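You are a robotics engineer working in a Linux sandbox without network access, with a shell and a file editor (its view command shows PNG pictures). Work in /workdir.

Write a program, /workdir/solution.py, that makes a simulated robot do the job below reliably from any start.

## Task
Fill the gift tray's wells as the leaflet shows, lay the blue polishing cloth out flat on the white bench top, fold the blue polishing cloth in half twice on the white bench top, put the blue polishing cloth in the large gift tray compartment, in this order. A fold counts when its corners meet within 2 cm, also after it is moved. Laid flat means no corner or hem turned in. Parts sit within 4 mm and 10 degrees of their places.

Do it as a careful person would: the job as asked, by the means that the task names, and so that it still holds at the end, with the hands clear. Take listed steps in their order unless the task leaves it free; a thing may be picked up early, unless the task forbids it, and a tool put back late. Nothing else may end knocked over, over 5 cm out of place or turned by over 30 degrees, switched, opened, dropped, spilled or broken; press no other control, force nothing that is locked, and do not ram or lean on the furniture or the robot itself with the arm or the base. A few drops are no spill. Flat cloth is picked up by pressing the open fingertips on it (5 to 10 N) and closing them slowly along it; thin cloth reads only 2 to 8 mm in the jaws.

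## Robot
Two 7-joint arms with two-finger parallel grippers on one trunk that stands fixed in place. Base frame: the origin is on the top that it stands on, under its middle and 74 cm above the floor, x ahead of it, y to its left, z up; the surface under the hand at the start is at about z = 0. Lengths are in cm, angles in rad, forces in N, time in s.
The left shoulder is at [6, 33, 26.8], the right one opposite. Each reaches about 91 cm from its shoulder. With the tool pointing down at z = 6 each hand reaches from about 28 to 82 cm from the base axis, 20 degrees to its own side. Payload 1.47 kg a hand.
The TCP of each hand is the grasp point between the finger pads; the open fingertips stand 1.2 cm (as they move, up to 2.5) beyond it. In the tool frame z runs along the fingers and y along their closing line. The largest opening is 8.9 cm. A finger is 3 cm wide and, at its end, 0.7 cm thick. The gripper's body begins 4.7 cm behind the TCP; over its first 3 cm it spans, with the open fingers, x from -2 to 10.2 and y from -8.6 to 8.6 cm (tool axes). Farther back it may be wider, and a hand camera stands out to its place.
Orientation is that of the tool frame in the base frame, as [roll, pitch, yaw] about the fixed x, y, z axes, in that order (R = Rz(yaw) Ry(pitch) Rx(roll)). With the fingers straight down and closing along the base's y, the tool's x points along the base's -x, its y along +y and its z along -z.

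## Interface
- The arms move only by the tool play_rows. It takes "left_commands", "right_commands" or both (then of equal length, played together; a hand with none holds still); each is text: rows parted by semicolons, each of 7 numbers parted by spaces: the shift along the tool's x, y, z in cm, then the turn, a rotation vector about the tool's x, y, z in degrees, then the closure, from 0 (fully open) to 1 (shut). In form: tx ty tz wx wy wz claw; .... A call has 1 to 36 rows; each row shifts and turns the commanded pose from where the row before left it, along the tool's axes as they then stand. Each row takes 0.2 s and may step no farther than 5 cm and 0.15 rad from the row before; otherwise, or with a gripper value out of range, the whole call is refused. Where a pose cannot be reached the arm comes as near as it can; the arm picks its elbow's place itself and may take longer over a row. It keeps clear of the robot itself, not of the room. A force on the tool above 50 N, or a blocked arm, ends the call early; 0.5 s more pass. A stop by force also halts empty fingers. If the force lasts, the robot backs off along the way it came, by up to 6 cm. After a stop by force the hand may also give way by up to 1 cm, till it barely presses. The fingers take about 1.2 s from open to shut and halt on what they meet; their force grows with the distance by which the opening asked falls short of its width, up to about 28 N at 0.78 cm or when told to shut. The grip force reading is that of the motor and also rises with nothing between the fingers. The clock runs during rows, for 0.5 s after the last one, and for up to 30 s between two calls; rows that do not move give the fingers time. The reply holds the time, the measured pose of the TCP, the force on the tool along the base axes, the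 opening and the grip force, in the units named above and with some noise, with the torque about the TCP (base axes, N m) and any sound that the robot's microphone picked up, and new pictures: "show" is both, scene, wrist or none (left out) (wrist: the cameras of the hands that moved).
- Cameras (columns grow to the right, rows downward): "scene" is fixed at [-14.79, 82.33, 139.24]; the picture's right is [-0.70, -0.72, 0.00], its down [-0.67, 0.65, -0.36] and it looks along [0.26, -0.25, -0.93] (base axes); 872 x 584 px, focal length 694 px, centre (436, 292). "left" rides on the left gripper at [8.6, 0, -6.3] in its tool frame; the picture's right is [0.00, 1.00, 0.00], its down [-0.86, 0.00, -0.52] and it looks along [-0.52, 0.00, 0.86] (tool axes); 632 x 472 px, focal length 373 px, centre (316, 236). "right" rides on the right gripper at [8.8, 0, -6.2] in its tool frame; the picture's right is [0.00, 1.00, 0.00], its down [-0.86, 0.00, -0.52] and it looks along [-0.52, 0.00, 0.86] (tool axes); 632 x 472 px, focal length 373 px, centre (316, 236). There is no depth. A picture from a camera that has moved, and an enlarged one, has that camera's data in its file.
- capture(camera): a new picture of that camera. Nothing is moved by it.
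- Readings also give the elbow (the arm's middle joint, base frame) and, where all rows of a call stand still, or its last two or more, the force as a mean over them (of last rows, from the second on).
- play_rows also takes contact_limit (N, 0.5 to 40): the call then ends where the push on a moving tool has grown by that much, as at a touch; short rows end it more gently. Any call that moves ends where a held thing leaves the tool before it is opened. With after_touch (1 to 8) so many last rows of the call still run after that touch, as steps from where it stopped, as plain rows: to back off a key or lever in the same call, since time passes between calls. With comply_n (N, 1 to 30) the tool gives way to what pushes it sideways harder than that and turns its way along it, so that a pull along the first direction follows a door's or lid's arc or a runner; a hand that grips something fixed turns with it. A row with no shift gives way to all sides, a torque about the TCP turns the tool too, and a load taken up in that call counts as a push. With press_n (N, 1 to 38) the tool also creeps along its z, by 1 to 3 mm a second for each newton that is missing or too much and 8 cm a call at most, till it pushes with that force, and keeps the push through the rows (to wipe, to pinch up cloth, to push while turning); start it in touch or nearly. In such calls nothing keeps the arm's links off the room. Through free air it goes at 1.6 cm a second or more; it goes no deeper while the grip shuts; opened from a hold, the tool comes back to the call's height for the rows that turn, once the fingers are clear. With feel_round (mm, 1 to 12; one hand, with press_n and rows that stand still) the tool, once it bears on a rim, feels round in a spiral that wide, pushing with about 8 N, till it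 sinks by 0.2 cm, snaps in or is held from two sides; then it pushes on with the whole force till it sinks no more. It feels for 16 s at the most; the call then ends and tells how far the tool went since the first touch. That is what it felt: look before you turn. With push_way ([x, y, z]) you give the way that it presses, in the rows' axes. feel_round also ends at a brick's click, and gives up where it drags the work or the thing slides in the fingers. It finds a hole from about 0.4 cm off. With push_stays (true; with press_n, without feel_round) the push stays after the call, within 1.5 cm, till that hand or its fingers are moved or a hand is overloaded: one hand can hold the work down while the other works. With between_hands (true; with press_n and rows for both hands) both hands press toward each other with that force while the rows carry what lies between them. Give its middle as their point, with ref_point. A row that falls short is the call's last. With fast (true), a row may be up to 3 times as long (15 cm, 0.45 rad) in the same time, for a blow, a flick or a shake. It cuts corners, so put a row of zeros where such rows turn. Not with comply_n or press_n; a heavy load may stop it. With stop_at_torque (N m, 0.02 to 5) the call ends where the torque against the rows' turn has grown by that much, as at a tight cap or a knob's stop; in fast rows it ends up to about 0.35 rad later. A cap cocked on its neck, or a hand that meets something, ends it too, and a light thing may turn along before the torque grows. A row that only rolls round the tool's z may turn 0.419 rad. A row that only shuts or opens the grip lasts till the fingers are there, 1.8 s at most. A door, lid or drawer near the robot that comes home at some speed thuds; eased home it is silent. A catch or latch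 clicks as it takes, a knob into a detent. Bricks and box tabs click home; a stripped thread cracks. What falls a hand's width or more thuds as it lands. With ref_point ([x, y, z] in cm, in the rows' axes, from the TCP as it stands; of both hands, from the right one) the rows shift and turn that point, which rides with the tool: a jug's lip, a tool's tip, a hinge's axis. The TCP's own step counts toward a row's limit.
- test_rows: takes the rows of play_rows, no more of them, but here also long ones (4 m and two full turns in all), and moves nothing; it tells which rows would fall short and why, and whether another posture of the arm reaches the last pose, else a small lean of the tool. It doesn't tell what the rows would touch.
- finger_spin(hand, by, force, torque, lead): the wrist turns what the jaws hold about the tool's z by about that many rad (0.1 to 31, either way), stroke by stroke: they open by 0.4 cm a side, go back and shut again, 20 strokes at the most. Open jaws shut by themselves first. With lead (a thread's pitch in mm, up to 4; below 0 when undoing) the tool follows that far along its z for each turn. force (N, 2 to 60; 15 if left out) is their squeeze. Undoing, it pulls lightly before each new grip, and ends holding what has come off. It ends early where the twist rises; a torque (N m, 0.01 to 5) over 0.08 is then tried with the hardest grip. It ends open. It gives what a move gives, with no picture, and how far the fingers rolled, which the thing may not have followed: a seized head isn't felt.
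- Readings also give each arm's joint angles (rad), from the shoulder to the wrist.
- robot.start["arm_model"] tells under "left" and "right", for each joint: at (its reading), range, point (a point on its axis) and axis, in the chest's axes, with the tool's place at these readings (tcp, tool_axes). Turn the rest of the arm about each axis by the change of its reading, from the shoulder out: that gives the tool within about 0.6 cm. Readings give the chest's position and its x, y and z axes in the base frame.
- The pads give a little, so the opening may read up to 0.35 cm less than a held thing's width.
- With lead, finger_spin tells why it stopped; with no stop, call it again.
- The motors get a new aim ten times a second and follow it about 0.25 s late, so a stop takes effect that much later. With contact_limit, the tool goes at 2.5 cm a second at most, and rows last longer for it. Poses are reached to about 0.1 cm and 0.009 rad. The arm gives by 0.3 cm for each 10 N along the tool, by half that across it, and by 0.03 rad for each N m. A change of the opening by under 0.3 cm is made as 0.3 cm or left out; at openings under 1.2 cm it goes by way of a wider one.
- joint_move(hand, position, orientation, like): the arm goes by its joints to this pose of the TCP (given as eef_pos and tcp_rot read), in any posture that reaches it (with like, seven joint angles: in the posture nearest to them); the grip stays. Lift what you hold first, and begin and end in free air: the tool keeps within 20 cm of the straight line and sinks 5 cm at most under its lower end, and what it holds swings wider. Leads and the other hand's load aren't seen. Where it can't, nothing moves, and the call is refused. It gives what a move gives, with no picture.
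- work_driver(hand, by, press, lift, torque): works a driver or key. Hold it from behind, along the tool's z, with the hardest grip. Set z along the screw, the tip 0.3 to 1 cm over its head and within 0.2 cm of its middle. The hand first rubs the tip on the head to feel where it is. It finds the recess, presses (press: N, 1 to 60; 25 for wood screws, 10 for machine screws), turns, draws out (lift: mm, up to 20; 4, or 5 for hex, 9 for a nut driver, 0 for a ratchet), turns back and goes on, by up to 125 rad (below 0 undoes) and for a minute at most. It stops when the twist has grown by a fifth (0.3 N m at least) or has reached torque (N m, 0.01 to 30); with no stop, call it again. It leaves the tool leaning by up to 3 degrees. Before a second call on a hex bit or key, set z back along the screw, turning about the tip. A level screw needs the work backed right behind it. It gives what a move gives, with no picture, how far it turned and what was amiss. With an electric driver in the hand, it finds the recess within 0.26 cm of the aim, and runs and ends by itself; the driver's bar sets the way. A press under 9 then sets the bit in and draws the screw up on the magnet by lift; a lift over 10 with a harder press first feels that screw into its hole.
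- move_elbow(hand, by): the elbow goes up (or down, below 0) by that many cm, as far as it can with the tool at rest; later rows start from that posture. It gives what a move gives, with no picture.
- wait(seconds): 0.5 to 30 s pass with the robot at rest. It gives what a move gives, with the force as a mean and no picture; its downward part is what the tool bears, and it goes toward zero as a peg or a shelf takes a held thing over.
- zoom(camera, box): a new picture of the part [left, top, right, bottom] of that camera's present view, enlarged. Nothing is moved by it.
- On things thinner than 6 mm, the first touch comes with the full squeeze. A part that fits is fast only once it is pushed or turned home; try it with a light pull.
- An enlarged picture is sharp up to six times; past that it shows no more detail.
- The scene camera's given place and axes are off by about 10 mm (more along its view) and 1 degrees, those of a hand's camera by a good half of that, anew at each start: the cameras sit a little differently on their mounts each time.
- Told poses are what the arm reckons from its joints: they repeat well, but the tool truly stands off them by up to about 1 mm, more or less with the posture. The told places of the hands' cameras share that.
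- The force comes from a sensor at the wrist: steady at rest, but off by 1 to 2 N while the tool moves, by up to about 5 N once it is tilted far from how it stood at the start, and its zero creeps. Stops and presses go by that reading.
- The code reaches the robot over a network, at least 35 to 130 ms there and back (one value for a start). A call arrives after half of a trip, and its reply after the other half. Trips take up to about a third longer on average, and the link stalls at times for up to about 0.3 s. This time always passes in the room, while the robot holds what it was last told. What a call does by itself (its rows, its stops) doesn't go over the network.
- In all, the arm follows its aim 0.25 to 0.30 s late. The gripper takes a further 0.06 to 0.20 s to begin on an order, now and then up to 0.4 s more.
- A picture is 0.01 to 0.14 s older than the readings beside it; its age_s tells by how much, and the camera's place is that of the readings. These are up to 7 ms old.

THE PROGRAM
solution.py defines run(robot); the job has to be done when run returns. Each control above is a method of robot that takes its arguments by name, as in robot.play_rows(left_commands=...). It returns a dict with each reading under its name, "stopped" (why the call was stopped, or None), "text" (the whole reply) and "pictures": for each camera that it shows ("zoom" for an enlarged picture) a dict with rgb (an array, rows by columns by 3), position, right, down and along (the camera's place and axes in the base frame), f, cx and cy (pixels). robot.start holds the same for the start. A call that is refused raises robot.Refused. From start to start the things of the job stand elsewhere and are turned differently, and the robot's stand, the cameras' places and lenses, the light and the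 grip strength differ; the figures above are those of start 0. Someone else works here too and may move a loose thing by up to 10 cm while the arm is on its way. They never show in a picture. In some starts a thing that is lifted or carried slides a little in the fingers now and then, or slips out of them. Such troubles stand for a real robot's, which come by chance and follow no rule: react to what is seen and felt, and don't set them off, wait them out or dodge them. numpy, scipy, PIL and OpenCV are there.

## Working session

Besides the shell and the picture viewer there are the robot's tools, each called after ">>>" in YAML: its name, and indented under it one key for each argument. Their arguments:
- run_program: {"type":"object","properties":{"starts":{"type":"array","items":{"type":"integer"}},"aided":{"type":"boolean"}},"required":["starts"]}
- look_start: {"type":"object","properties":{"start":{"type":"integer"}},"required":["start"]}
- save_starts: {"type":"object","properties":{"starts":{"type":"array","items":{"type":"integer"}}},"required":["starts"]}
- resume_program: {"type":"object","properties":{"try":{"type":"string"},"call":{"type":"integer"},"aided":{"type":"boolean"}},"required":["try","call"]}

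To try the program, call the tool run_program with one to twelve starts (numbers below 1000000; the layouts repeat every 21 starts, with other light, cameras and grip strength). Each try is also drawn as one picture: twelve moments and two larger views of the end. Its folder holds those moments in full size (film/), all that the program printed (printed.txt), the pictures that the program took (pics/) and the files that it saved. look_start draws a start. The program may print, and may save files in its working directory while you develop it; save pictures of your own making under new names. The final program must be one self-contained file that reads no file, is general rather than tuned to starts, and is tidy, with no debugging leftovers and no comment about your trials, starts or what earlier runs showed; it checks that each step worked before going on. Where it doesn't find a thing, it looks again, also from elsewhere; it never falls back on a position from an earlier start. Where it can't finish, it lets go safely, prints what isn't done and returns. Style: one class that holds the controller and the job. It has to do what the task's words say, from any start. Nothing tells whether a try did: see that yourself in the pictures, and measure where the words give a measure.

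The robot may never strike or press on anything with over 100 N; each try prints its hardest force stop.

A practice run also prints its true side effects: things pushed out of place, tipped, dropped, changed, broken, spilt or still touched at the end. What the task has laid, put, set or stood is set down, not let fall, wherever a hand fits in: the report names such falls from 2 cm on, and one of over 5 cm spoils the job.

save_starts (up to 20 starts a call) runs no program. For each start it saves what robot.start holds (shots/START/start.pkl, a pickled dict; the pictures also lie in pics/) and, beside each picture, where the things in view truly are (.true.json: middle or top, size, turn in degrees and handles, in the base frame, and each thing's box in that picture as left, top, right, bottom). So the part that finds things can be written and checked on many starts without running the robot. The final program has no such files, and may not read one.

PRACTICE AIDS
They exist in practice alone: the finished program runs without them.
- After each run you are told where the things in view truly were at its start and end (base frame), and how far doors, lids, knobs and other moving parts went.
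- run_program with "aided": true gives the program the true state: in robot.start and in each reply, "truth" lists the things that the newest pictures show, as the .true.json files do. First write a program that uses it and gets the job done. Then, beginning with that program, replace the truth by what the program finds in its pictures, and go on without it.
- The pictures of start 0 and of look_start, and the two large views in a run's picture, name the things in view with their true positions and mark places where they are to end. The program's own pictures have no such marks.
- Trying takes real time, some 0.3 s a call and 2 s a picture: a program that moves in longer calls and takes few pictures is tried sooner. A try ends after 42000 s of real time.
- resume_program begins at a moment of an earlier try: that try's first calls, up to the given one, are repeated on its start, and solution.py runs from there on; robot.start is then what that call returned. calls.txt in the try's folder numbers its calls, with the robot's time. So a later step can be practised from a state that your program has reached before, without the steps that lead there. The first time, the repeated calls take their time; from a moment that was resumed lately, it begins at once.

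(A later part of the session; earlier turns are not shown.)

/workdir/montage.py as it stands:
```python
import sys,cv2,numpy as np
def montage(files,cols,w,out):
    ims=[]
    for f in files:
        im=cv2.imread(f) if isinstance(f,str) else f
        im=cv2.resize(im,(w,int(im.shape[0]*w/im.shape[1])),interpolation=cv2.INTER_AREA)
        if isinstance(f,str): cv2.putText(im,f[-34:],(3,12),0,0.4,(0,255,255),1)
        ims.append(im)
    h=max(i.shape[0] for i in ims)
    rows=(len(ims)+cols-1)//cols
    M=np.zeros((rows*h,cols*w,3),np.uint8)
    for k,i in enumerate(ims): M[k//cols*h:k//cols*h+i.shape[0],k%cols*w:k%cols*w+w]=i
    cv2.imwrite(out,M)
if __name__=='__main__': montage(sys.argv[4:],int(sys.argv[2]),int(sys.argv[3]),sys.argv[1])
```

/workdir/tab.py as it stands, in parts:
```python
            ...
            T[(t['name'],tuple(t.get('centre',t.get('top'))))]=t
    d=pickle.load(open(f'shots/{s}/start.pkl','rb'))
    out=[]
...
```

```bash
cd /workdir; mkdir -p dev; cat > dev/base.py <<'E'
import time, pickle, json
import numpy as np, cv2
from scipy.spatial.transform import Rotation as Rot

DOWN = np.diag([-1.0, 1.0, -1.0])
def Rz(a): return Rot.from_euler('z', a, degrees=True).as_matrix()
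def pose(yaw, pitch=0.0, roll=0.0):
    return Rz(yaw) @ DOWN @ Rot.from_euler('YX', [pitch, roll], degrees=True).as_matrix()

class B:
    def __init__(s, robot):
        s.r = robot; s.st = robot.start; s.n = 0
        s.claw = {h: float(np.clip(1 - s.st[h+'_width']/8.9, 0, 1)) for h in ('left','right')}
        for h in s.claw:
            if s.st[h+'_grip_force'] > 8: s.claw[h] = 1.0
        s.base = {'left': np.array([6., 33.]), 'right': np.array([6., -33.])}
        s.t0 = time.time()
    def p(s, h): return np.array(s.st[h+'_eef_pos'], float)
    def R(s, h): return Rot.from_euler('xyz', s.st[h+'_tcp_rot']).as_matrix()
    def ypr(s, h):
        a = Rot.from_matrix(s.R(h) @ DOWN).as_euler('ZYX', degrees=True)
        return np.array([a[0], a[1], -a[2]])
    def az(s, h, p): d = p[:2]-s.base[h]; return np.degrees(np.arctan2(d[1], d[0]))
    def log(s, tag, h):
        st = s.st
        print(f"[{time.time()-s.t0:.0f}s t={st['t']:.1f}] {tag} {h} p={np.round(s.p(h),2)} ypr={np.round(s.ypr(h),1)} F={st[h+'_contact_force']} w={st[h+'_width']} g={st[h+'_grip_force']} q={np.round(st[h+'_joint angles'],2)} stop={st['stopped']}")
    def path(s, h, wps, step=4.0, turn=8.0):
        p = s.p(h); a = s.ypr(h); out = []
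        q7 = np.degrees(s.st[h+'_joint angles'][6]) * (1 if h == 'left' else -1)
        want = s.az(h, p) + q7 - 180
        a[0] += 360*round((want-a[0])/360)
        for w in wps:
            p1 = np.array(w[0], float)
            a1 = a.copy() if w[1] is None else np.array((list(np.atleast_1d(w[1]))+[0,0])[:3], float)
            if w[1] is not None:
                near = a1[0] + 360*round((a[0]-a1[0])/360)
                mid = s.az(h, p1)-180
                a1[0] = near if abs(near-mid) < 182 else a1[0] + 360*round((mid-a1[0])/360)
            n = int(max(1, np.ceil(np.linalg.norm(p1-p)/(w[2] if len(w) > 2 else step)), np.ceil(np.linalg.norm(a1-a)/turn)))
            for k in range(1, n+1): out.append((p+(p1-p)*k/n, pose(*(a+(a1-a)*k/n))))
            p, a = p1, a1
        return out
    def rows(s, h, poses):
        p, R = s.p(h), s.R(h); out = []
        for q in poses:
            if len(q) > 2: s.claw[h] = q[2]
            d = R.T @ (q[0]-p); w = Rot.from_matrix(R.T @ q[1]).as_rotvec(degrees=True)
            out.append(' '.join(f'{v:.4f}' for v in [*d, *w, s.claw[h]])); p, R = q[:2]
        return out
    def play(s, rows, **k):
        n = max(len(v) for v in rows.values())
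        for h in rows: rows[h] = rows[h] + [f'0 0 0 0 0 0 {s.claw[h]}']*(n-len(rows[h]))
        for i in range(0, n, 36):
            s.st = s.r.play_rows(**{h+'_commands': ';'.join(v[i:i+36]) for h, v in rows.items()}, **k)
            if s.st['stopped']: break
        for h in rows: s.log('play', h)
    def go(s, h, *wps, step=4.0, **k): s.play({h: s.rows(h, s.path(h, wps, step))}, **k)
    def grip(s, h, c, n=1, **k):
        cs = np.linspace(s.claw[h], c, n+1)[1:]; s.claw[h] = c
        s.play({h: [f'0 0 0 0 0 0 {x:.4f}' for x in cs]}, **k)
    def cap(s, cam, name=None, box=None):
        r = s.r.capture(camera=cam) if box is None else s.r.zoom(camera=cam, box=box)
        pic = r['pictures'][cam if box is None else 'zoom']; s.n += 1
        s.truth = r.get('truth')
        name = name or f'c{s.n:02d}'
        pickle.dump({**pic, 'truth': s.truth, 'st': {k: v for k, v in s.st.items() if k != 'pictures'}}, open(f'{name}.pkl', 'wb'))
        cv2.imwrite(f'{name}.png', pic['rgb'][..., ::-1])
        print(f'[{time.time()-s.t0:.0f}s] cap', name)
        return pic
    def thing(s, name):
        T = s.truth
        if isinstance(T, dict): T = T.get('things', T)
        return [t for t in T if name in t['name']]
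E
cat > dev/e1.py <<'E'
def run(robot):
    b = B(robot)
    print(robot.start.get('truth'))
    b.go('left', ([25, 70, 32], 0))
    b.cap('left')
    b.go('left', ([30, 70, 30], [0, -25]))
    b.cap('left'); print(b.truth)
    b.cap('left', box=[100, 100, 400, 324])
    b.go('left', ([30, 78, 22], [0, 31]))
    b.cap('left')
    b.go('left', ([33, 80, 10], [0, 0]))
    b.cap('left')
    b.go('left', ([20, 85, 15], [0, 0]), ([10, 92, 8], [60, 0]))
    b.cap('left')
    b.go('left', ([15, 80, 25], [0, 0]), ([35, 45, 25], [-90, 0]))
    b.cap('left')
    b.go('left', ([30, 45, 25], [-160, 15]))
    b.cap('left')
    b.cap('scene')
    print(b.st['text'])
    r = robot.capture(camera='right'); print(r.keys()); print(r['text'])
E
cat dev/base.py dev/e1.py > solution.py
```

```text
(no output)
```

>>> run_program:
  starts: [0]
  aided: true

```text
start 0: the program ran to its end; ended at 19 s after 17 calls; force stops 0; side effects: none; picture: runs/004_start0/film.png
truly, at the start (base frame, cm): gift tray middle [23.1, 80.3, 1.1], turned -88.0 degrees; napkin ring middle [45.9, 43.6, 1.4], turned -110.0 degrees; thimble middle [36.8, 26.2, 1.4], turned -66.0 degrees; napkin ring middle [30.1, 62.7, 1.4], turned -126.0 degrees; pill pot middle [29.4, 32.3, 1.6], turned -116.0 degrees; polish phial middle [34.5, 46.4, 2.6], turned -54.0 degrees; brooch mount middle [10.3, 95.4, 1.3], turned -62.0 degrees; blue polishing cloth middle [19.5, 44.7, 1.6], its own corners [[13.7, 49.4, 0.1], [9.6, 43.4, 1.0], [29.2, 41.0, 0.1], [22.7, 53.4, 0.1]], 26% lying open; white bench top top [29.6, 19.2, 0.0], turned -90.0 degrees; large gift tray compartment top [16.8, 80.1, 0.4], turned -88.0 degrees; yellow t-shirt middle [19.9, -7.1, 3.2], its own corners (two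 of the hem, then the upper outer ends) [[12.0, -7.5, 0.1], [19.2, -6.7, 0.1], [24.8, -16.9, 0.1], [14.4, 0.6, 0.1]], the middle of its top edge [28.3, -9.3, 0.5], 20% lying open
truly, at the end (base frame, cm): gift tray middle [23.1, 80.3, 1.1], turned -88.0 degrees; napkin ring middle [45.9, 43.6, 1.4], turned -110.0 degrees; thimble middle [36.8, 26.2, 1.4], turned -66.0 degrees; napkin ring middle [30.1, 62.7, 1.4], turned -126.0 degrees; pill pot middle [29.4, 32.3, 1.6], turned -116.0 degrees; polish phial middle [34.5, 46.4, 2.6], turned -54.0 degrees; brooch mount middle [15.4, 98.4, 1.3], turned -59.0 degrees; blue polishing cloth middle [19.5, 44.7, 1.6], its own corners [[13.7, 49.4, 0.1], [9.6, 43.4, 1.0], [29.2, 41.0, 0.1], [22.7, 53.4, 0.1]], 26% lying open; white bench top top [29.6, 19.2, 0.0], turned -90.0 degrees; large gift tray compartment top [16.8, 80.1, 0.4], turned -88.0 degrees; yellow t-shirt middle [19.9, -7.1, 3.2], its own corners (two of the hem, then the upper outer ends) [[12.0, -7.5, 0.1], [19.2, -6.7, 0.1], [24.8, -16.9, 0.1], [14.4, 0.6, 0.1]], the middle of its top edge [28.3, -9.3, 0.5], 20% lying open; leaflet middle [52.0, 72.0, 13.3], turned -88.0 degrees
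0.1], [22.7, 53.4, 0.1], [11.0, 49.1, 1.4], [22.1, 35.5, 2.1]], 'top_z': 6.1, 'own_corners': [[13.7, 49.4, 0.1], [9.6, 43.4, 1.0], [29.2, 41.0, 0.1], [22.7, 53.4, 0.1]], 'lies_open': 0.26}, {'name': 'white bench top', 'top': [29.6, 19.2, 0.0], 'size': [166.5, 68.0], 'yaw': -90.0}, {'name': 'large gift tray compartment', 'top': [16.8, 80.1, 0.4], 'size': [19.0, 19.0], 'yaw': -88.0}, {'name': 'leaflet', 'centre': [52.0, 72.0, 13.3], 'size': [42.0, 19.3, 26.5], 'yaw': -88.0, 'tilt': 0, 'foot_top_z': [0.0, 26.5]}, {'name': 'yellow t-shirt', 'centre': [19.9, -7.1, 3.2], 'corners': [[29.8, -11.5, 0.2], [12.8, 2.9, 0.4], [9.8, -2.0, 0.4], [24.6, -18.8, 0.8]], 'top_z': 11.1, 'own_corners': [[12.0, -7.5, 0.1], [19.2, -6.7, 0.1], [24.8, -16.9, 0.1], [14.4, 0.6, 0.1]], 'lies_open': 0.2, 'neck': [28.3, -9.3, 0.5]}]
[5s] cap c03
[7s t=6.7] play left p=[30.   78.09 22.13] ypr=[ 0.6 30.6 -0.3] F=[0.2, 0.3, 0.2] w=8.9 g=0.1 q=[-1.1   0.42  0.27  1.55 -0.5   1.58  2.41] stop=None
[7s] cap c04
[9s t=8.4] play left p=[32.95 79.83  9.81] ypr=[-0.4  0.2  0.3] F=[0.3, -0.4, -0.1] w=8.9 g=0.1 q=[-1.36  0.41  0.34  1.92 -0.18  0.85  2.21] stop=None
[9s] cap c05
[11s t=11.4] play left p=[ 9.98 92.02  8.01] ypr=[60.2  0.2  0.2] F=[-0.1, -0.2, 0.1] w=8.9 g=0.0 q=[-1.55  0.57  0.06  1.69 -0.04  0.88  2.71] stop=None
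[12s] cap c06
[15s t=16.1] play left p=[35.01 44.79 24.76] ypr=[-90.2   0.2   0.1] F=[0.0, 0.3, 0.5] w=8.9 g=0.0 q=[-0.97 -0.64  0.48  2.48  0.29  1.25  0.9 ] stop=None
[15s] cap c07
[17s t=18.6] play left p=[30.05 45.02 24.96] ypr=[-1.599e+02  1.530e+01  1.000e-01] F=[0.1, -0.5, 0.0] w=8.9 g=0.0 q=[-0.59 -1.01  0.08  2.8   0.13  1.09 -0.23] stop=None
[18s] cap c08
[18s] cap c09
t: 18.6
left_eef_pos: [30.05, 45.02, 24.96]
left_tcp_rot: [-3.14, -0.267, 0.351]
left_contact_force: [0.1, -0.5, 0.0]
left_moment: [0.07, 0.02, 0.03]
left_width: 8.9
left_grip_force: 0.0
left_joint angles: [-0.59, -1.014, 0.08, 2.805, 0.131, 1.089, -0.232]
left_elbow: [-12.08, 20.31, 46.69]
right_eef_pos: [31.6, 5.26, 30.76]
right_tcp_rot: [3.142, 0.0, -3.141]
right_contact_force: [0.0, -0.1, 0.0]
right_moment: [0.01, 0.0, 0.0]
right_width: 8.9
right_grip_force: 0.1
right_joint angles: [0.897, -0.066, 0.08, 1.885, 0.005, 1.321, -2.164]
right_elbow: [7.69, -30.2, 56.41]
left joints allow a turn about the tool's z of: [4.189, -4.014]
chest position: [0.01, -0.04, 26.79]
chest axes: [[1.0, 0.0, 0.0], [0.0, 1.0, 0.0], [0.0, 0.0, 1.0]]
dict_keys(['stopped', 'text', 'taken', 'truth', 'pictures'])
taken
```

```bash
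cd /workdir; ls runs/004_start0 runs/004_start0/*/ | head -70; cut -c1-220 runs/004_start0/printed.txt | head -8; cat runs/004_start0/calls.txt | cut -c1-150 | head -5; python3 montage.py tmp/a.png 3 632 $(find runs/004_start0 -name 'c0*.png' | sort)
```

```text
runs/004_start0:
c01.pkl
c01.png
c02.pkl
c02.png
c03.pkl
c03.png
c04.pkl
c04.png
c05.pkl
c05.png
c06.pkl
c06.png
c07.pkl
c07.png
c08.pkl
c08.png
c09.pkl
c09.png
calls.txt
film
film.png
pics
printed.txt
solution.py

runs/004_start0/film/:
00_0s.png
01_0s.png
02_7s.png
03_7s.png
04_7s.png
05_16s.png
06_16s.png
07_19s.png
08_19s.png
09_19s.png
10_19s.png
11_19s.png

runs/004_start0/pics/:
000_left.json
000_left.png
000_right.json
000_right.png
000_scene.json
000_scene.png
002_left.json
002_left.png
004_left.json
004_left.png
005_zoom.json
005_zoom.png
008_left.json
008_left.png
010_left.json
010_left.png
012_left.json
012_left.png
015_left.json
015_left.png
017_left.json
017_left.png
018_scene.json
018_scene.png
019_right.json
019_right.png
[{'name': 'gift tray', 'centre': [23.1, 80.3, 1.1], 'size': [20.0, 32.5, 2.2], 'yaw': -88.0, 'tilt': 0, 'foot_top_z': [0.0, 2.2]}, {'name': 'napkin ring', 'centre': [45.9, 43.6, 1.4], 'size': [4.0, 3.8, 2.8], 'yaw': -110
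[2s t=2.4] play left p=[24.85 70.11 32.02] ypr=[-0.  -0.1 -0. ] F=[0.2, -0.3, 0.1] w=8.9 g=0.2 q=[-1.31 -0.22  0.19  2.    0.04  1.35  2.  ] stop=None
[2s] cap c01
[4s t=4.6] play left p=[30.12 69.88 29.99] ypr=[ -0.  -24.6   0. ] F=[0.4, -0.4, 0.0] w=8.9 g=0.1 q=[-1.26 -0.27  0.08  2.2   0.47  1.09  1.76] stop=None
[5s] cap c02
[{'name': 'gift tray', 'centre': [23.1, 80.3, 1.1], 'size': [20.0, 32.5, 2.2], 'yaw': -88.0, 'tilt': 0, 'foot_top_z': [0.0, 2.2]}, {'name': 'napkin ring', 'centre': [45.9, 43.6, 1.4], 'size': [4.0, 3.8, 2.8], 'yaw': -110
[5s] cap c03
[7s t=6.7] play left p=[30.   78.09 22.13] ypr=[ 0.6 30.6 -0.3] F=[0.2, 0.3, 0.2] w=8.9 g=0.1 q=[-1.1   0.42  0.27  1.55 -0.5   1.58  2.41] stop=None
1 2.4 s play_rows
2 2.4 s capture
3 4.6 s play_rows
4 4.7 s capture
5 4.7 s zoom
```

View /workdir/tmp/a.png

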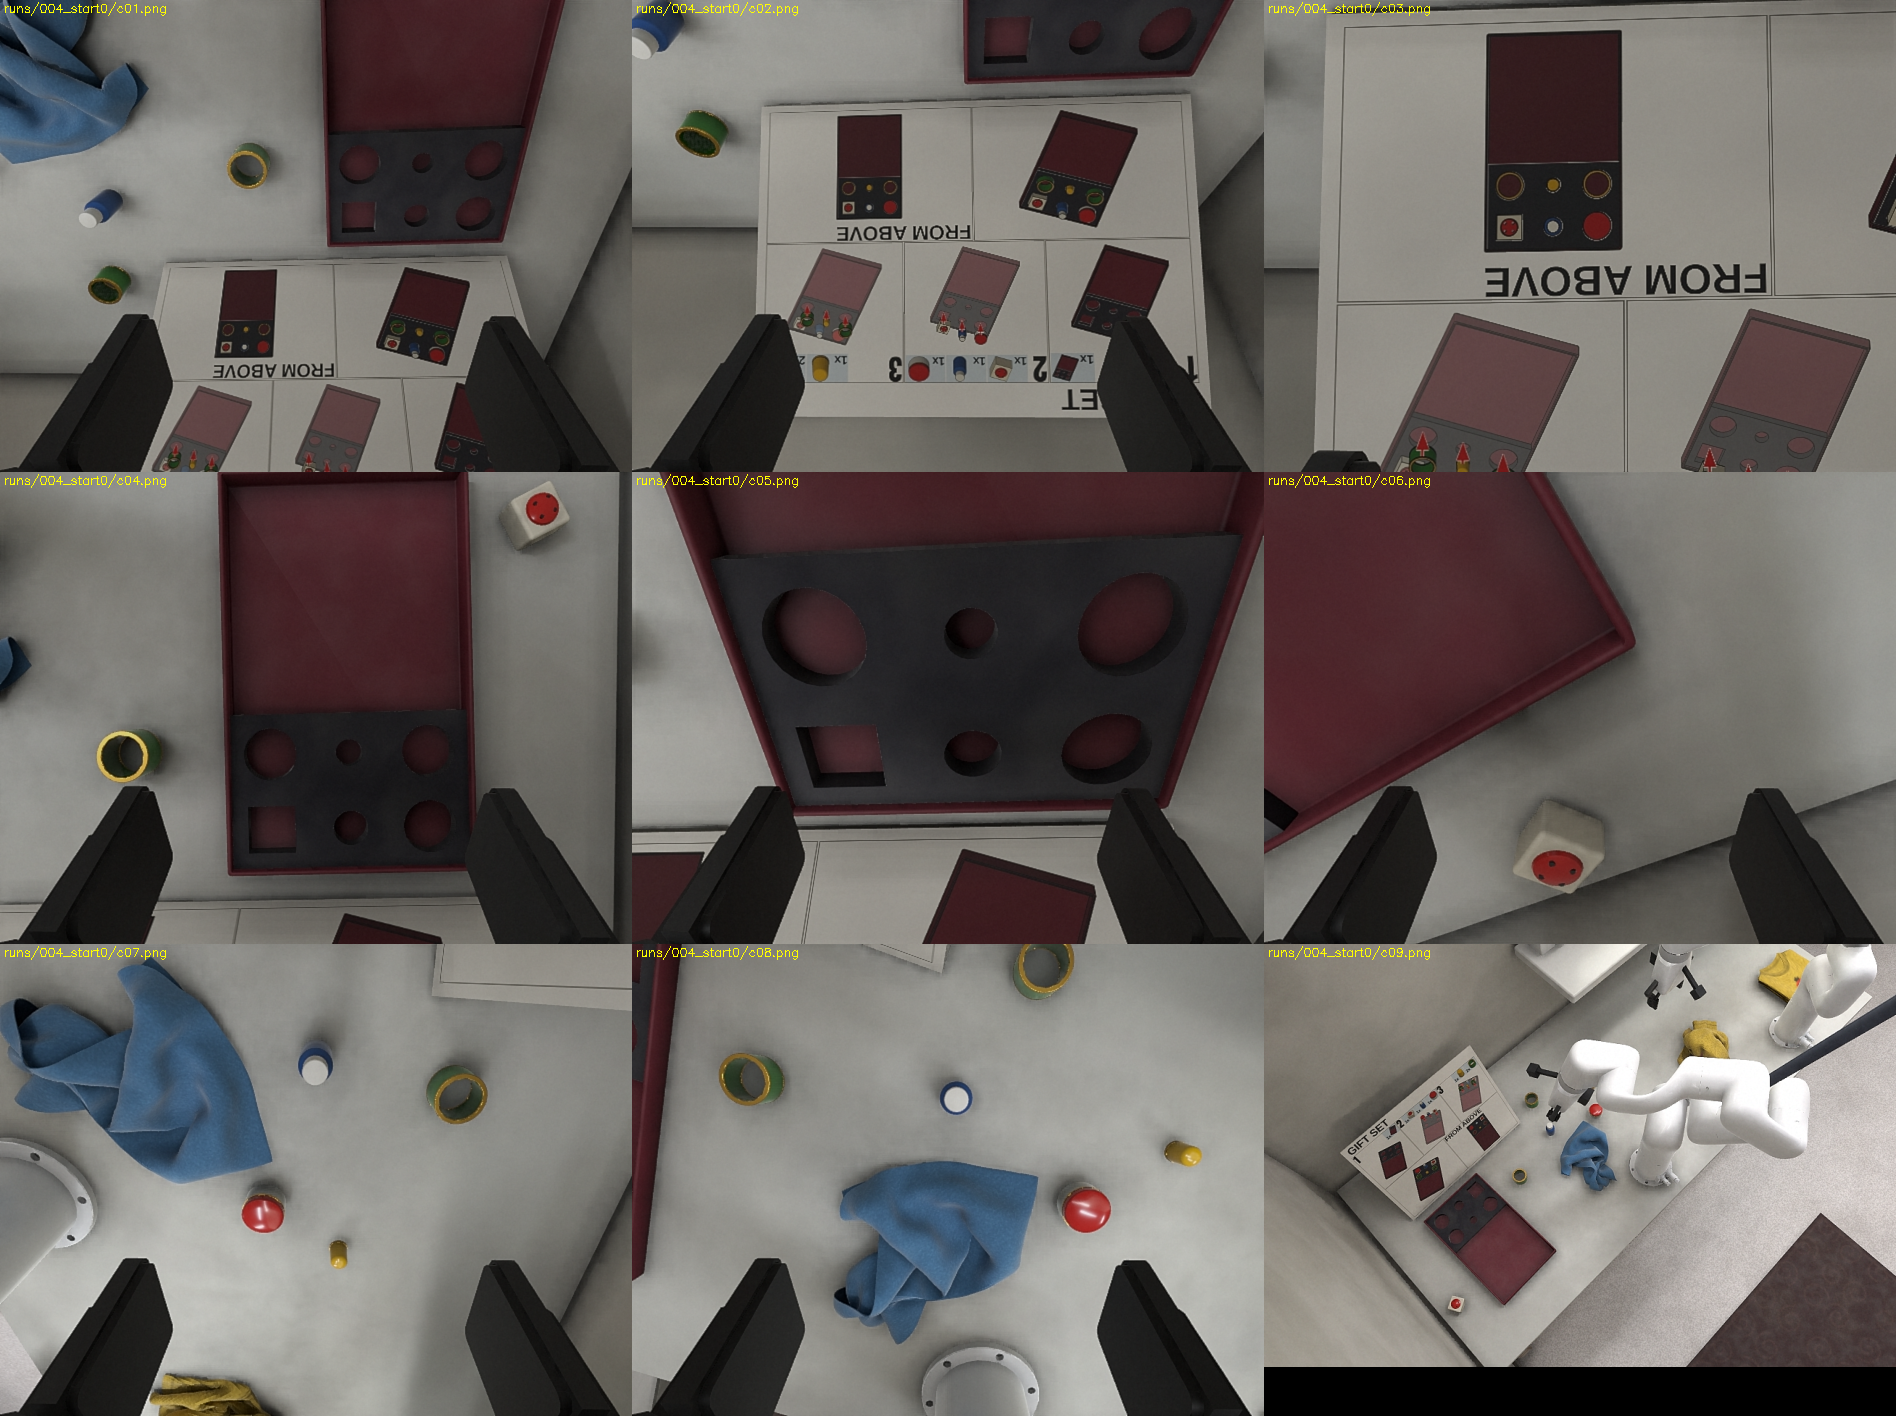

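```bash
cd /workdir; cat > dev/geo.py <<'E'
import numpy as np, cv2, pickle, json
def proj(pic, P):
    d = np.asarray(P, float) - pic['position']; z = d @ pic['along']
    return np.stack([pic['cx'] + pic['f']*(d @ pic['right'])/z, pic['cy'] + pic['f']*(d @ pic['down'])/z], -1)
def ortho(pic, x0, x1, y0, y1, z=0, s=10):
    X, Y = np.meshgrid(np.arange(x1, x0, -1/s), np.arange(y1, y0, -1/s), indexing='ij')
    uv = proj(pic, np.stack([X, Y, z+0*X], -1)).astype(np.float32)
    return cv2.remap(pic['rgb'][..., ::-1].copy(), uv[..., 0]-.5, uv[..., 1]-.5, cv2.INTER_CUBIC)
E
python3 - <<'E'
import sys; sys.path[:0]=['dev','.']
from geo import *; from montage import montage
ims=[]
for s in list(range(21))+[27,30,33]:
    d=pickle.load(open(f'shots/{s}/start.pkl','rb'))
    im=ortho(d['pictures']['left'],12,70,50,95,1,6); im=cv2.convertScaleAbs(im,alpha=1.7); cv2.putText(im,str(s),(3,12),0,.5,(0,255,255))
    ims.append(im)
montage(ims,8,240,'tmp/a.png')
E
```

```text
(no output)
```

View /workdir/tmp/a.png

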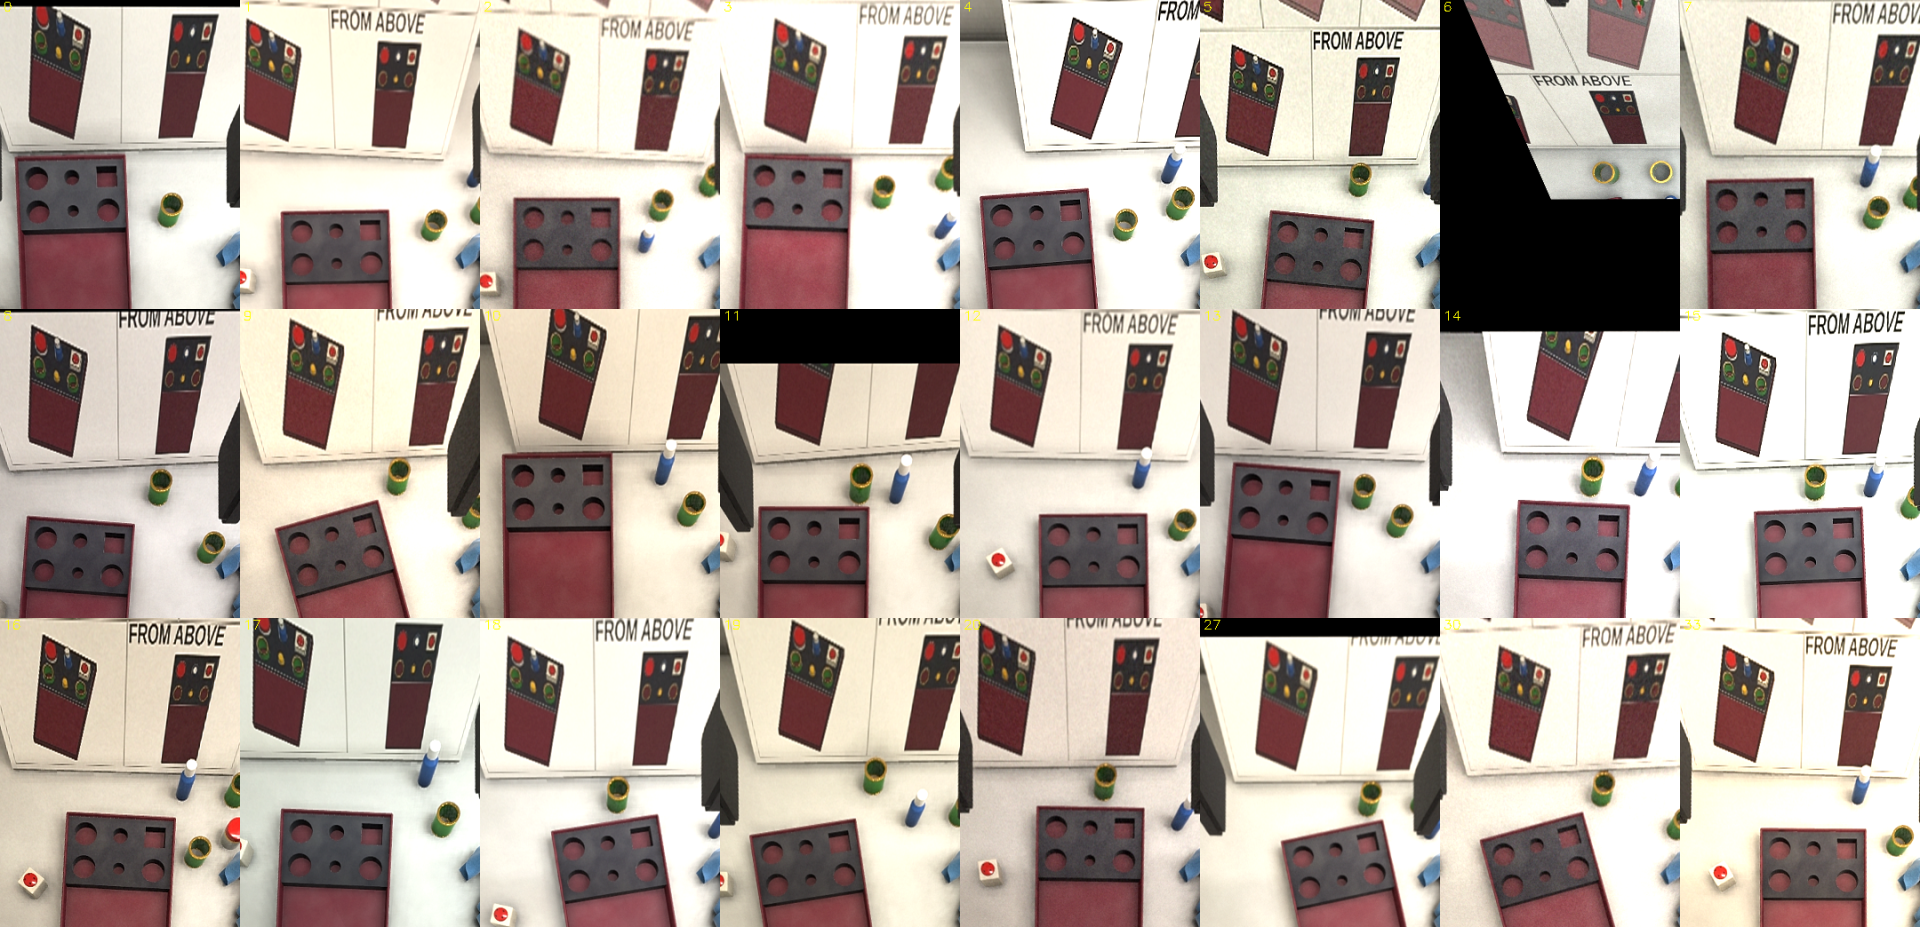

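```bash
cd /workdir; python3 - <<'E'
import sys; sys.path[:0]=['dev','.']
from geo import *
def ray(pic,uv):
    d=pic['along']+pic['right']*(uv[0]-pic['cx'])/pic['f']+pic['down']*(uv[1]-pic['cy'])/pic['f']; return d/np.linalg.norm(d)
def tri(obs):
    A=np.zeros((3,3));b=np.zeros(3)
    for s,uv in obs:
        pic=pickle.load(open(f'shots/{s}/start.pkl','rb'))['pictures']['scene']; d=ray(pic,uv); M=np.eye(3)-np.outer(d,d); A+=M; b+=M@pic['position']
    return np.linalg.solve(A,b).round(1)
print('sill bottom corner',tri([(0,(427,82)),(1,(315,51)),(2,(1330-872,73)),(3,(506,668-584)),(4,(1223-872,722-584)),(5,(514,1257-1168))]))
print('leaflet top right',tri([(0,(285,141)),(2,(1188-872,124)),(3,(359,703-584)),(1,(214,32))]))
print('leaflet top left',tri([(0,(106,287)),(2,(986-872,235)),(3,(156,819-584))]))
print('leaflet bot left',tri([(0,(205,380)),(2,(1066-872,346)),(3,(248,921-584))]))
E
cat > dev/e2.py <<'E'
def look(b, h, target, yaw, dist, pitch=15):
    R = pose(yaw, pitch)
    ray = R @ np.array([-0.42, 0, 0.907])
    return np.array(target) - dist*ray - R @ np.array([8.6, 0, -6.3]), [yaw, pitch]
def run(robot):
    b = B(robot); b.truth = robot.start['truth']
    t = b.thing('gift tray')[0]; a = np.radians(t['yaw']+90)
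    c = np.array(t['centre']); w = c + 9.5*np.array([np.cos(a), np.sin(a), 0])
    for tg, yaw, d, pit in [(c,0,38,10), (w,0,20,25), (w,0,17,0), (w,-60,22,15), (c,-90,35,15), (c,-180,40,20), (c,-270,32,0)]:
        p, o = look(b, 'left', tg, yaw, d, pit)
        if yaw < -100: b.go('left', ([18, 76, 28], [yaw+45, 0]), ([18, 76, 28], [yaw, 0]))
        b.go('left', (p, o)); b.cap('left')
    print(b.truth[0])
E
cat dev/base.py dev/e2.py > solution.py
```

```text
sill bottom corner [42.4 28.2 37.3]
leaflet top right [54.  52.  30.3]
leaflet top left [59.2 92.4 24.2]
leaflet bot left [44.1 92.9 -2. ]
```

>>> run_program:
  starts: [1,12]
  aided: true

```text
start 1: the program ran to its end; ended at 19 s after 16 calls; force stops 0; side effects: none; picture: runs/005_start1/film.png
truly, at the start (base frame, cm): gift tray middle [14.2, 76.0, 1.1], turned -89.0 degrees; napkin ring middle [31.1, 48.4, 1.4], turned -72.0 degrees; thimble middle [28.2, 27.5, 1.4], turned -91.0 degrees; napkin ring middle [27.9, 58.0, 1.4], turned -84.0 degrees; pill pot middle [35.2, 41.5, 1.6], turned -100.0 degrees; polish phial middle [37.7, 49.7, 2.6], turned -80.0 degrees; brooch mount middle [17.9, 93.6, 1.3], turned -98.0 degrees; blue polishing cloth middle [19.5, 44.7, 1.6], its own corners [[13.6, 49.4, 0.1], [9.6, 43.4, 1.0], [29.2, 41.0, 0.1], [22.7, 53.4, 0.1]], 26% lying open; white bench top top [29.6, 19.2, 0.0], turned -90.0 degrees; large gift tray compartment top [8.0, 75.9, 0.4], turned -89.0 degrees; yellow t-shirt middle [19.9, -7.1, 3.2], its own corners (two of the hem, then the upper outer ends) [[12.0, -7.5, 0.1], [19.2, -6.7, 0.1], [24.8, -16.9, 0.1], [14.4, 0.6, 0.1]], the middle of its top edge [28.3, -9.3, 0.5], 20% lying open
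truly, at the end (base frame, cm): gift tray middle [14.2, 76.0, 1.1], turned -89.0 degrees; thimble middle [28.2, 27.5, 1.4], turned -91.0 degrees; pill pot middle [35.2, 41.5, 1.6], turned -100.0 degrees; brooch mount middle [17.9, 93.6, 1.3], turned -98.0 degrees; blue polishing cloth middle [19.5, 44.7, 1.6], its own corners [[13.6, 49.4, 0.1], [9.6, 43.4, 1.0], [29.2, 41.0, 0.1], [22.7, 53.4, 0.1]], 26% lying open; white bench top top [29.6, 19.2, 0.0], turned -90.0 degrees; large gift tray compartment top [8.0, 75.9, 0.4], turned -89.0 degrees; yellow t-shirt middle [19.9, -7.1, 3.2], its own corners (two of the hem, then the upper outer ends) [[12.0, -7.5, 0.1], [19.2, -6.7, 0.1], [24.8, -16.9, 0.1], [14.4, 0.6, 0.1]], the middle of its top edge [28.3, -9.3, 0.5], 20% lying open; leaflet middle [52.2, 75.8, 13.3], turned -93.0 degrees
[1s t=1.0] play left p=[11.9  76.07 30.12] ypr=[ 0.1 10.2  0.3] F=[0.9, 0.7, 0.2] w=8.88 g=0.0 q=[-1.44 -0.12  0.09  1.96 -0.17  1.35  1.83] stop=None
[1s] cap c01
[3s t=3.9] play left p=[28.76 76.25 11.79] ypr=[ 0.2 24.8 -0.5] F=[-0.2, -0.2, 0.0] w=8.88 g=0.1 q=[-1.18  0.39  0.27  1.87 -0.48  1.21  2.48] stop=None
[4s] cap c02
[5s t=6.2] play left p=[25.33 76.13 10.25] ypr=[-0.2  0.1  0.1] F=[0.0, -0.2, 0.1] w=8.88 g=0.0 q=[-1.43  0.2   0.28  2.2  -0.08  0.76  2.05] stop=None
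[6s] cap c03
[7s t=8.5] play left p=[25.15 73.59 14.43] ypr=[-60.   14.9   0.1] F=[0.6, 0.0, -0.1] w=8.88 g=0.0 q=[-1.36 -0.03  0.31  2.38 -0.34  0.69  1.29] stop=None
[8s] cap c04
[9s t=10.2] play left p=[14.16 75.21 27.3 ] ypr=[-89.9  15.3  -0.3] F=[0.5, 0.3, -0.2] w=8.88 g=0.0 q=[-1.41 -0.35  0.04  2.34 -0.04  0.89  0.23] stop=None
[9s] cap c05
[11s t=13.3] play left p=[18.05 76.06 27.9 ] ypr=[-1.799e+02 -2.000e-01 -1.000e-01] F=[0.2, -0.3, 0.2] w=8.88 g=0.0 q=[-1.2  -0.1  -0.09  2.   -0.01  1.24 -1.29] stop=None
[12s t=14.6] play left p=[11.54 76.02 32.13] ypr=[179.9  20.    0. ] F=[0.3, -0.2, 0.0] w=8.88 g=0.1 q=[-1.29 -0.17 -0.31  1.98  0.3   1.34 -1.67] stop=None
[12s] cap c06
[14s t=17.9] play left p=[18.06 76.02 27.99] ypr=[90.1  0.1 -0.1] F=[0.1, -0.3, -0.1] w=8.88 g=0.0 q=[-1.06 -0.1  -0.23  2.   -0.03  1.24 -2.85] stop=None
[15s t=19.1] play left p=[14.28 71.14 23.77] ypr=[90.2  0.1 -0. ] F=[0.2, 0.0, 0.1] w=8.88 g=0.1 q=[-1.18 -0.27 -0.16  2.29 -0.05  1.12 -2.88] stop=None
[16s] cap c07
{'name': 'gift tray', 'centre': [14.2, 76.0, 1.1], 'size': [20.0, 32.5, 2.2], 'yaw': -89.0, 'tilt': 0, 'foot_top_z': [0.0, 2.2]}

start 12: the program ran to its end; ended at 18 s after 16 calls; force stops 0; side effects: none; picture: runs/005_start12/film.png
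truly, at the start (base frame, cm): gift tray middle [14.8, 70.1, 1.1], turned -89.0 degrees; napkin ring middle [46.3, 39.4, 1.4], turned -96.0 degrees; thimble middle [34.2, 31.3, 1.4], turned -99.0 degrees; napkin ring middle [29.3, 53.7, 1.4], turned -64.0 degrees; pill pot middle [37.3, 43.7, 1.6], turned -57.0 degrees; polish phial middle [38.7, 61.4, 2.6], turned -96.0 degrees; brooch mount middle [22.2, 87.4, 1.3], turned -58.0 degrees; blue polishing cloth middle [19.5, 44.7, 1.6], its own corners [[13.6, 49.4, 0.1], [9.6, 43.4, 1.0], [29.2, 41.0, 0.1], [22.7, 53.4, 0.1]], 26% lying open; white bench top top [29.6, 19.2, 0.0], turned -90.0 degrees; large gift tray compartment top [8.5, 70.0, 0.4], turned -89.0 degrees; yellow t-shirt middle [19.9, -7.1, 3.2], its own corners (two of the hem, then the upper outer ends) [[12.0, -7.5, 0.1], [19.2, -6.7, 0.1], [24.8, -16.9, 0.1], [14.4, 0.6, 0.1]], the middle of its top edge [28.3, -9.3, 0.5], 20% lying open
truly, at the end (base frame, cm): gift tray middle [14.8, 70.1, 1.1], turned -89.0 degrees; napkin ring middle [46.3, 39.4, 1.4], turned -96.0 degrees; thimble middle [34.2, 31.3, 1.4], turned -99.0 degrees; napkin ring middle [29.3, 53.7, 1.4], turned -64.0 degrees; pill pot middle [37.3, 43.7, 1.6], turned -57.0 degrees; polish phial middle [38.7, 61.4, 2.6], turned -96.0 degrees; brooch mount middle [22.2, 87.4, 1.3], turned -58.0 degrees; blue polishing cloth middle [19.5, 44.7, 1.6], its own corners [[13.6, 49.4, 0.1], [9.6, 43.4, 1.0], [29.2, 41.0, 0.1], [22.7, 53.4, 0.1]], 26% lying open; white bench top top [29.6, 19.2, 0.0], turned -90.0 degrees; large gift tray compartment top [8.5, 70.0, 0.4], turned -89.0 degrees; yellow t-shirt middle [19.9, -7.1, 3.2], its own corners (two of the hem, then the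 upper outer ends) [[12.0, -7.5, 0.1], [19.2, -6.7, 0.1], [24.8, -16.9, 0.1], [14.4, 0.6, 0.1]], the middle of its top edge [28.3, -9.3, 0.5], 20% lying open; leaflet middle [52.6, 72.6, 13.3], turned -91.0 degrees
[1s t=1.1] play left p=[12.49 70.15 30.15] ypr=[-0.  10.1 -0.3] F=[0.2, 0.0, 0.2] w=8.88 g=0.1 q=[-1.44 -0.32  0.12  2.15 -0.14  1.35  1.85] stop=None
[1s] cap c01
[3s t=3.4] play left p=[29.51 70.13 11.68] ypr=[ 0.1 24.9  0.1] F=[0.2, -0.2, 0.3] w=8.88 g=0.1 q=[-1.19  0.28  0.36  2.04 -0.44  1.19  2.56] stop=None
[3s] cap c02
[4s t=4.9] play left p=[25.69 70.33 10.33] ypr=[0.1 0.  0.1] F=[0.6, -0.1, 0.5] w=8.88 g=0.0 q=[-1.39  0.04  0.31  2.39 -0.02  0.71  2.07] stop=None
[5s] cap c03
[6s t=7.3] play left p=[25.83 67.7  14.4 ] ypr=[-60.4  14.9   0. ] F=[0.4, 0.0, -0.1] w=8.88 g=0.0 q=[-1.37 -0.19  0.41  2.54 -0.25  0.69  1.31] stop=None
[7s] cap c04
[8s t=9.0] play left p=[14.71 69.31 27.27] ypr=[-90.   15.2   0.1] F=[0.5, 0.1, 0.1] w=8.88 g=0.0 q=[-1.26 -0.55 -0.03  2.5  -0.11  0.95  0.33] stop=None
[9s] cap c05
[11s t=12.2] play left p=[18.04 76.09 27.97] ypr=[-179.8    0.    -0.2] F=[-0.1, -0.1, 0.3] w=8.88 g=0.0 q=[-1.03 -0.1  -0.26  2.   -0.03  1.24 -1.27] stop=None
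[11s t=13.5] play left p=[12.3  70.08 32.1 ] ypr=[-179.8   20.     0.2] F=[0.7, 0.1, -0.1] w=8.88 g=0.2 q=[-1.15 -0.4  -0.38  2.18  0.21  1.31 -1.55] stop=None
[12s] cap c06
[14s t=16.9] play left p=[17.96 75.98 27.99] ypr=[89.8  0.4  0. ] F=[-0.1, -0.4, 0.2] w=8.88 g=0.0 q=[-0.91 -0.11 -0.37  2.   -0.04  1.25 -2.84] stop=None
[15s t=18.1] play left p=[14.86 65.19 23.75] ypr=[90.  -0.3 -0.1] F=[0.0, -0.4, 0.3] w=8.88 g=0.0 q=[-0.98 -0.5  -0.28  2.46 -0.15  1.16 -2.74] stop=None
[15s] cap c07
{'name': 'gift tray', 'centre': [14.8, 70.1, 1.1], 'size': [20.0, 32.5, 2.2], 'yaw': -89.0, 'tilt': 0, 'foot_top_z': [0.0, 2.2]}
```

```bash
cd /workdir; python3 - <<'E'
import sys; sys.path[:0]=['dev','.']
from geo import *; from montage import montage
ims=[]
for f in ['runs/005_start1/c02','runs/005_start1/c06','runs/005_start12/c04']:
    p=pickle.load(open(f+'.pkl','rb')); im=cv2.GaussianBlur(p['rgb'].astype(np.float32),(0,0),0.8)
    red=(im[...,0]-im[...,1])/(im[...,0]+im[...,1]+12)
    ims+= [p['rgb'][...,::-1].copy()]
    ims+=[cv2.applyColorMap(np.clip(red*400+30,0,255).astype(np.uint8),cv2.COLORMAP_JET)]
montage(ims[::2]+ims[1::2],3,632,'tmp/a.png')
E
```

```text
(no output)
```

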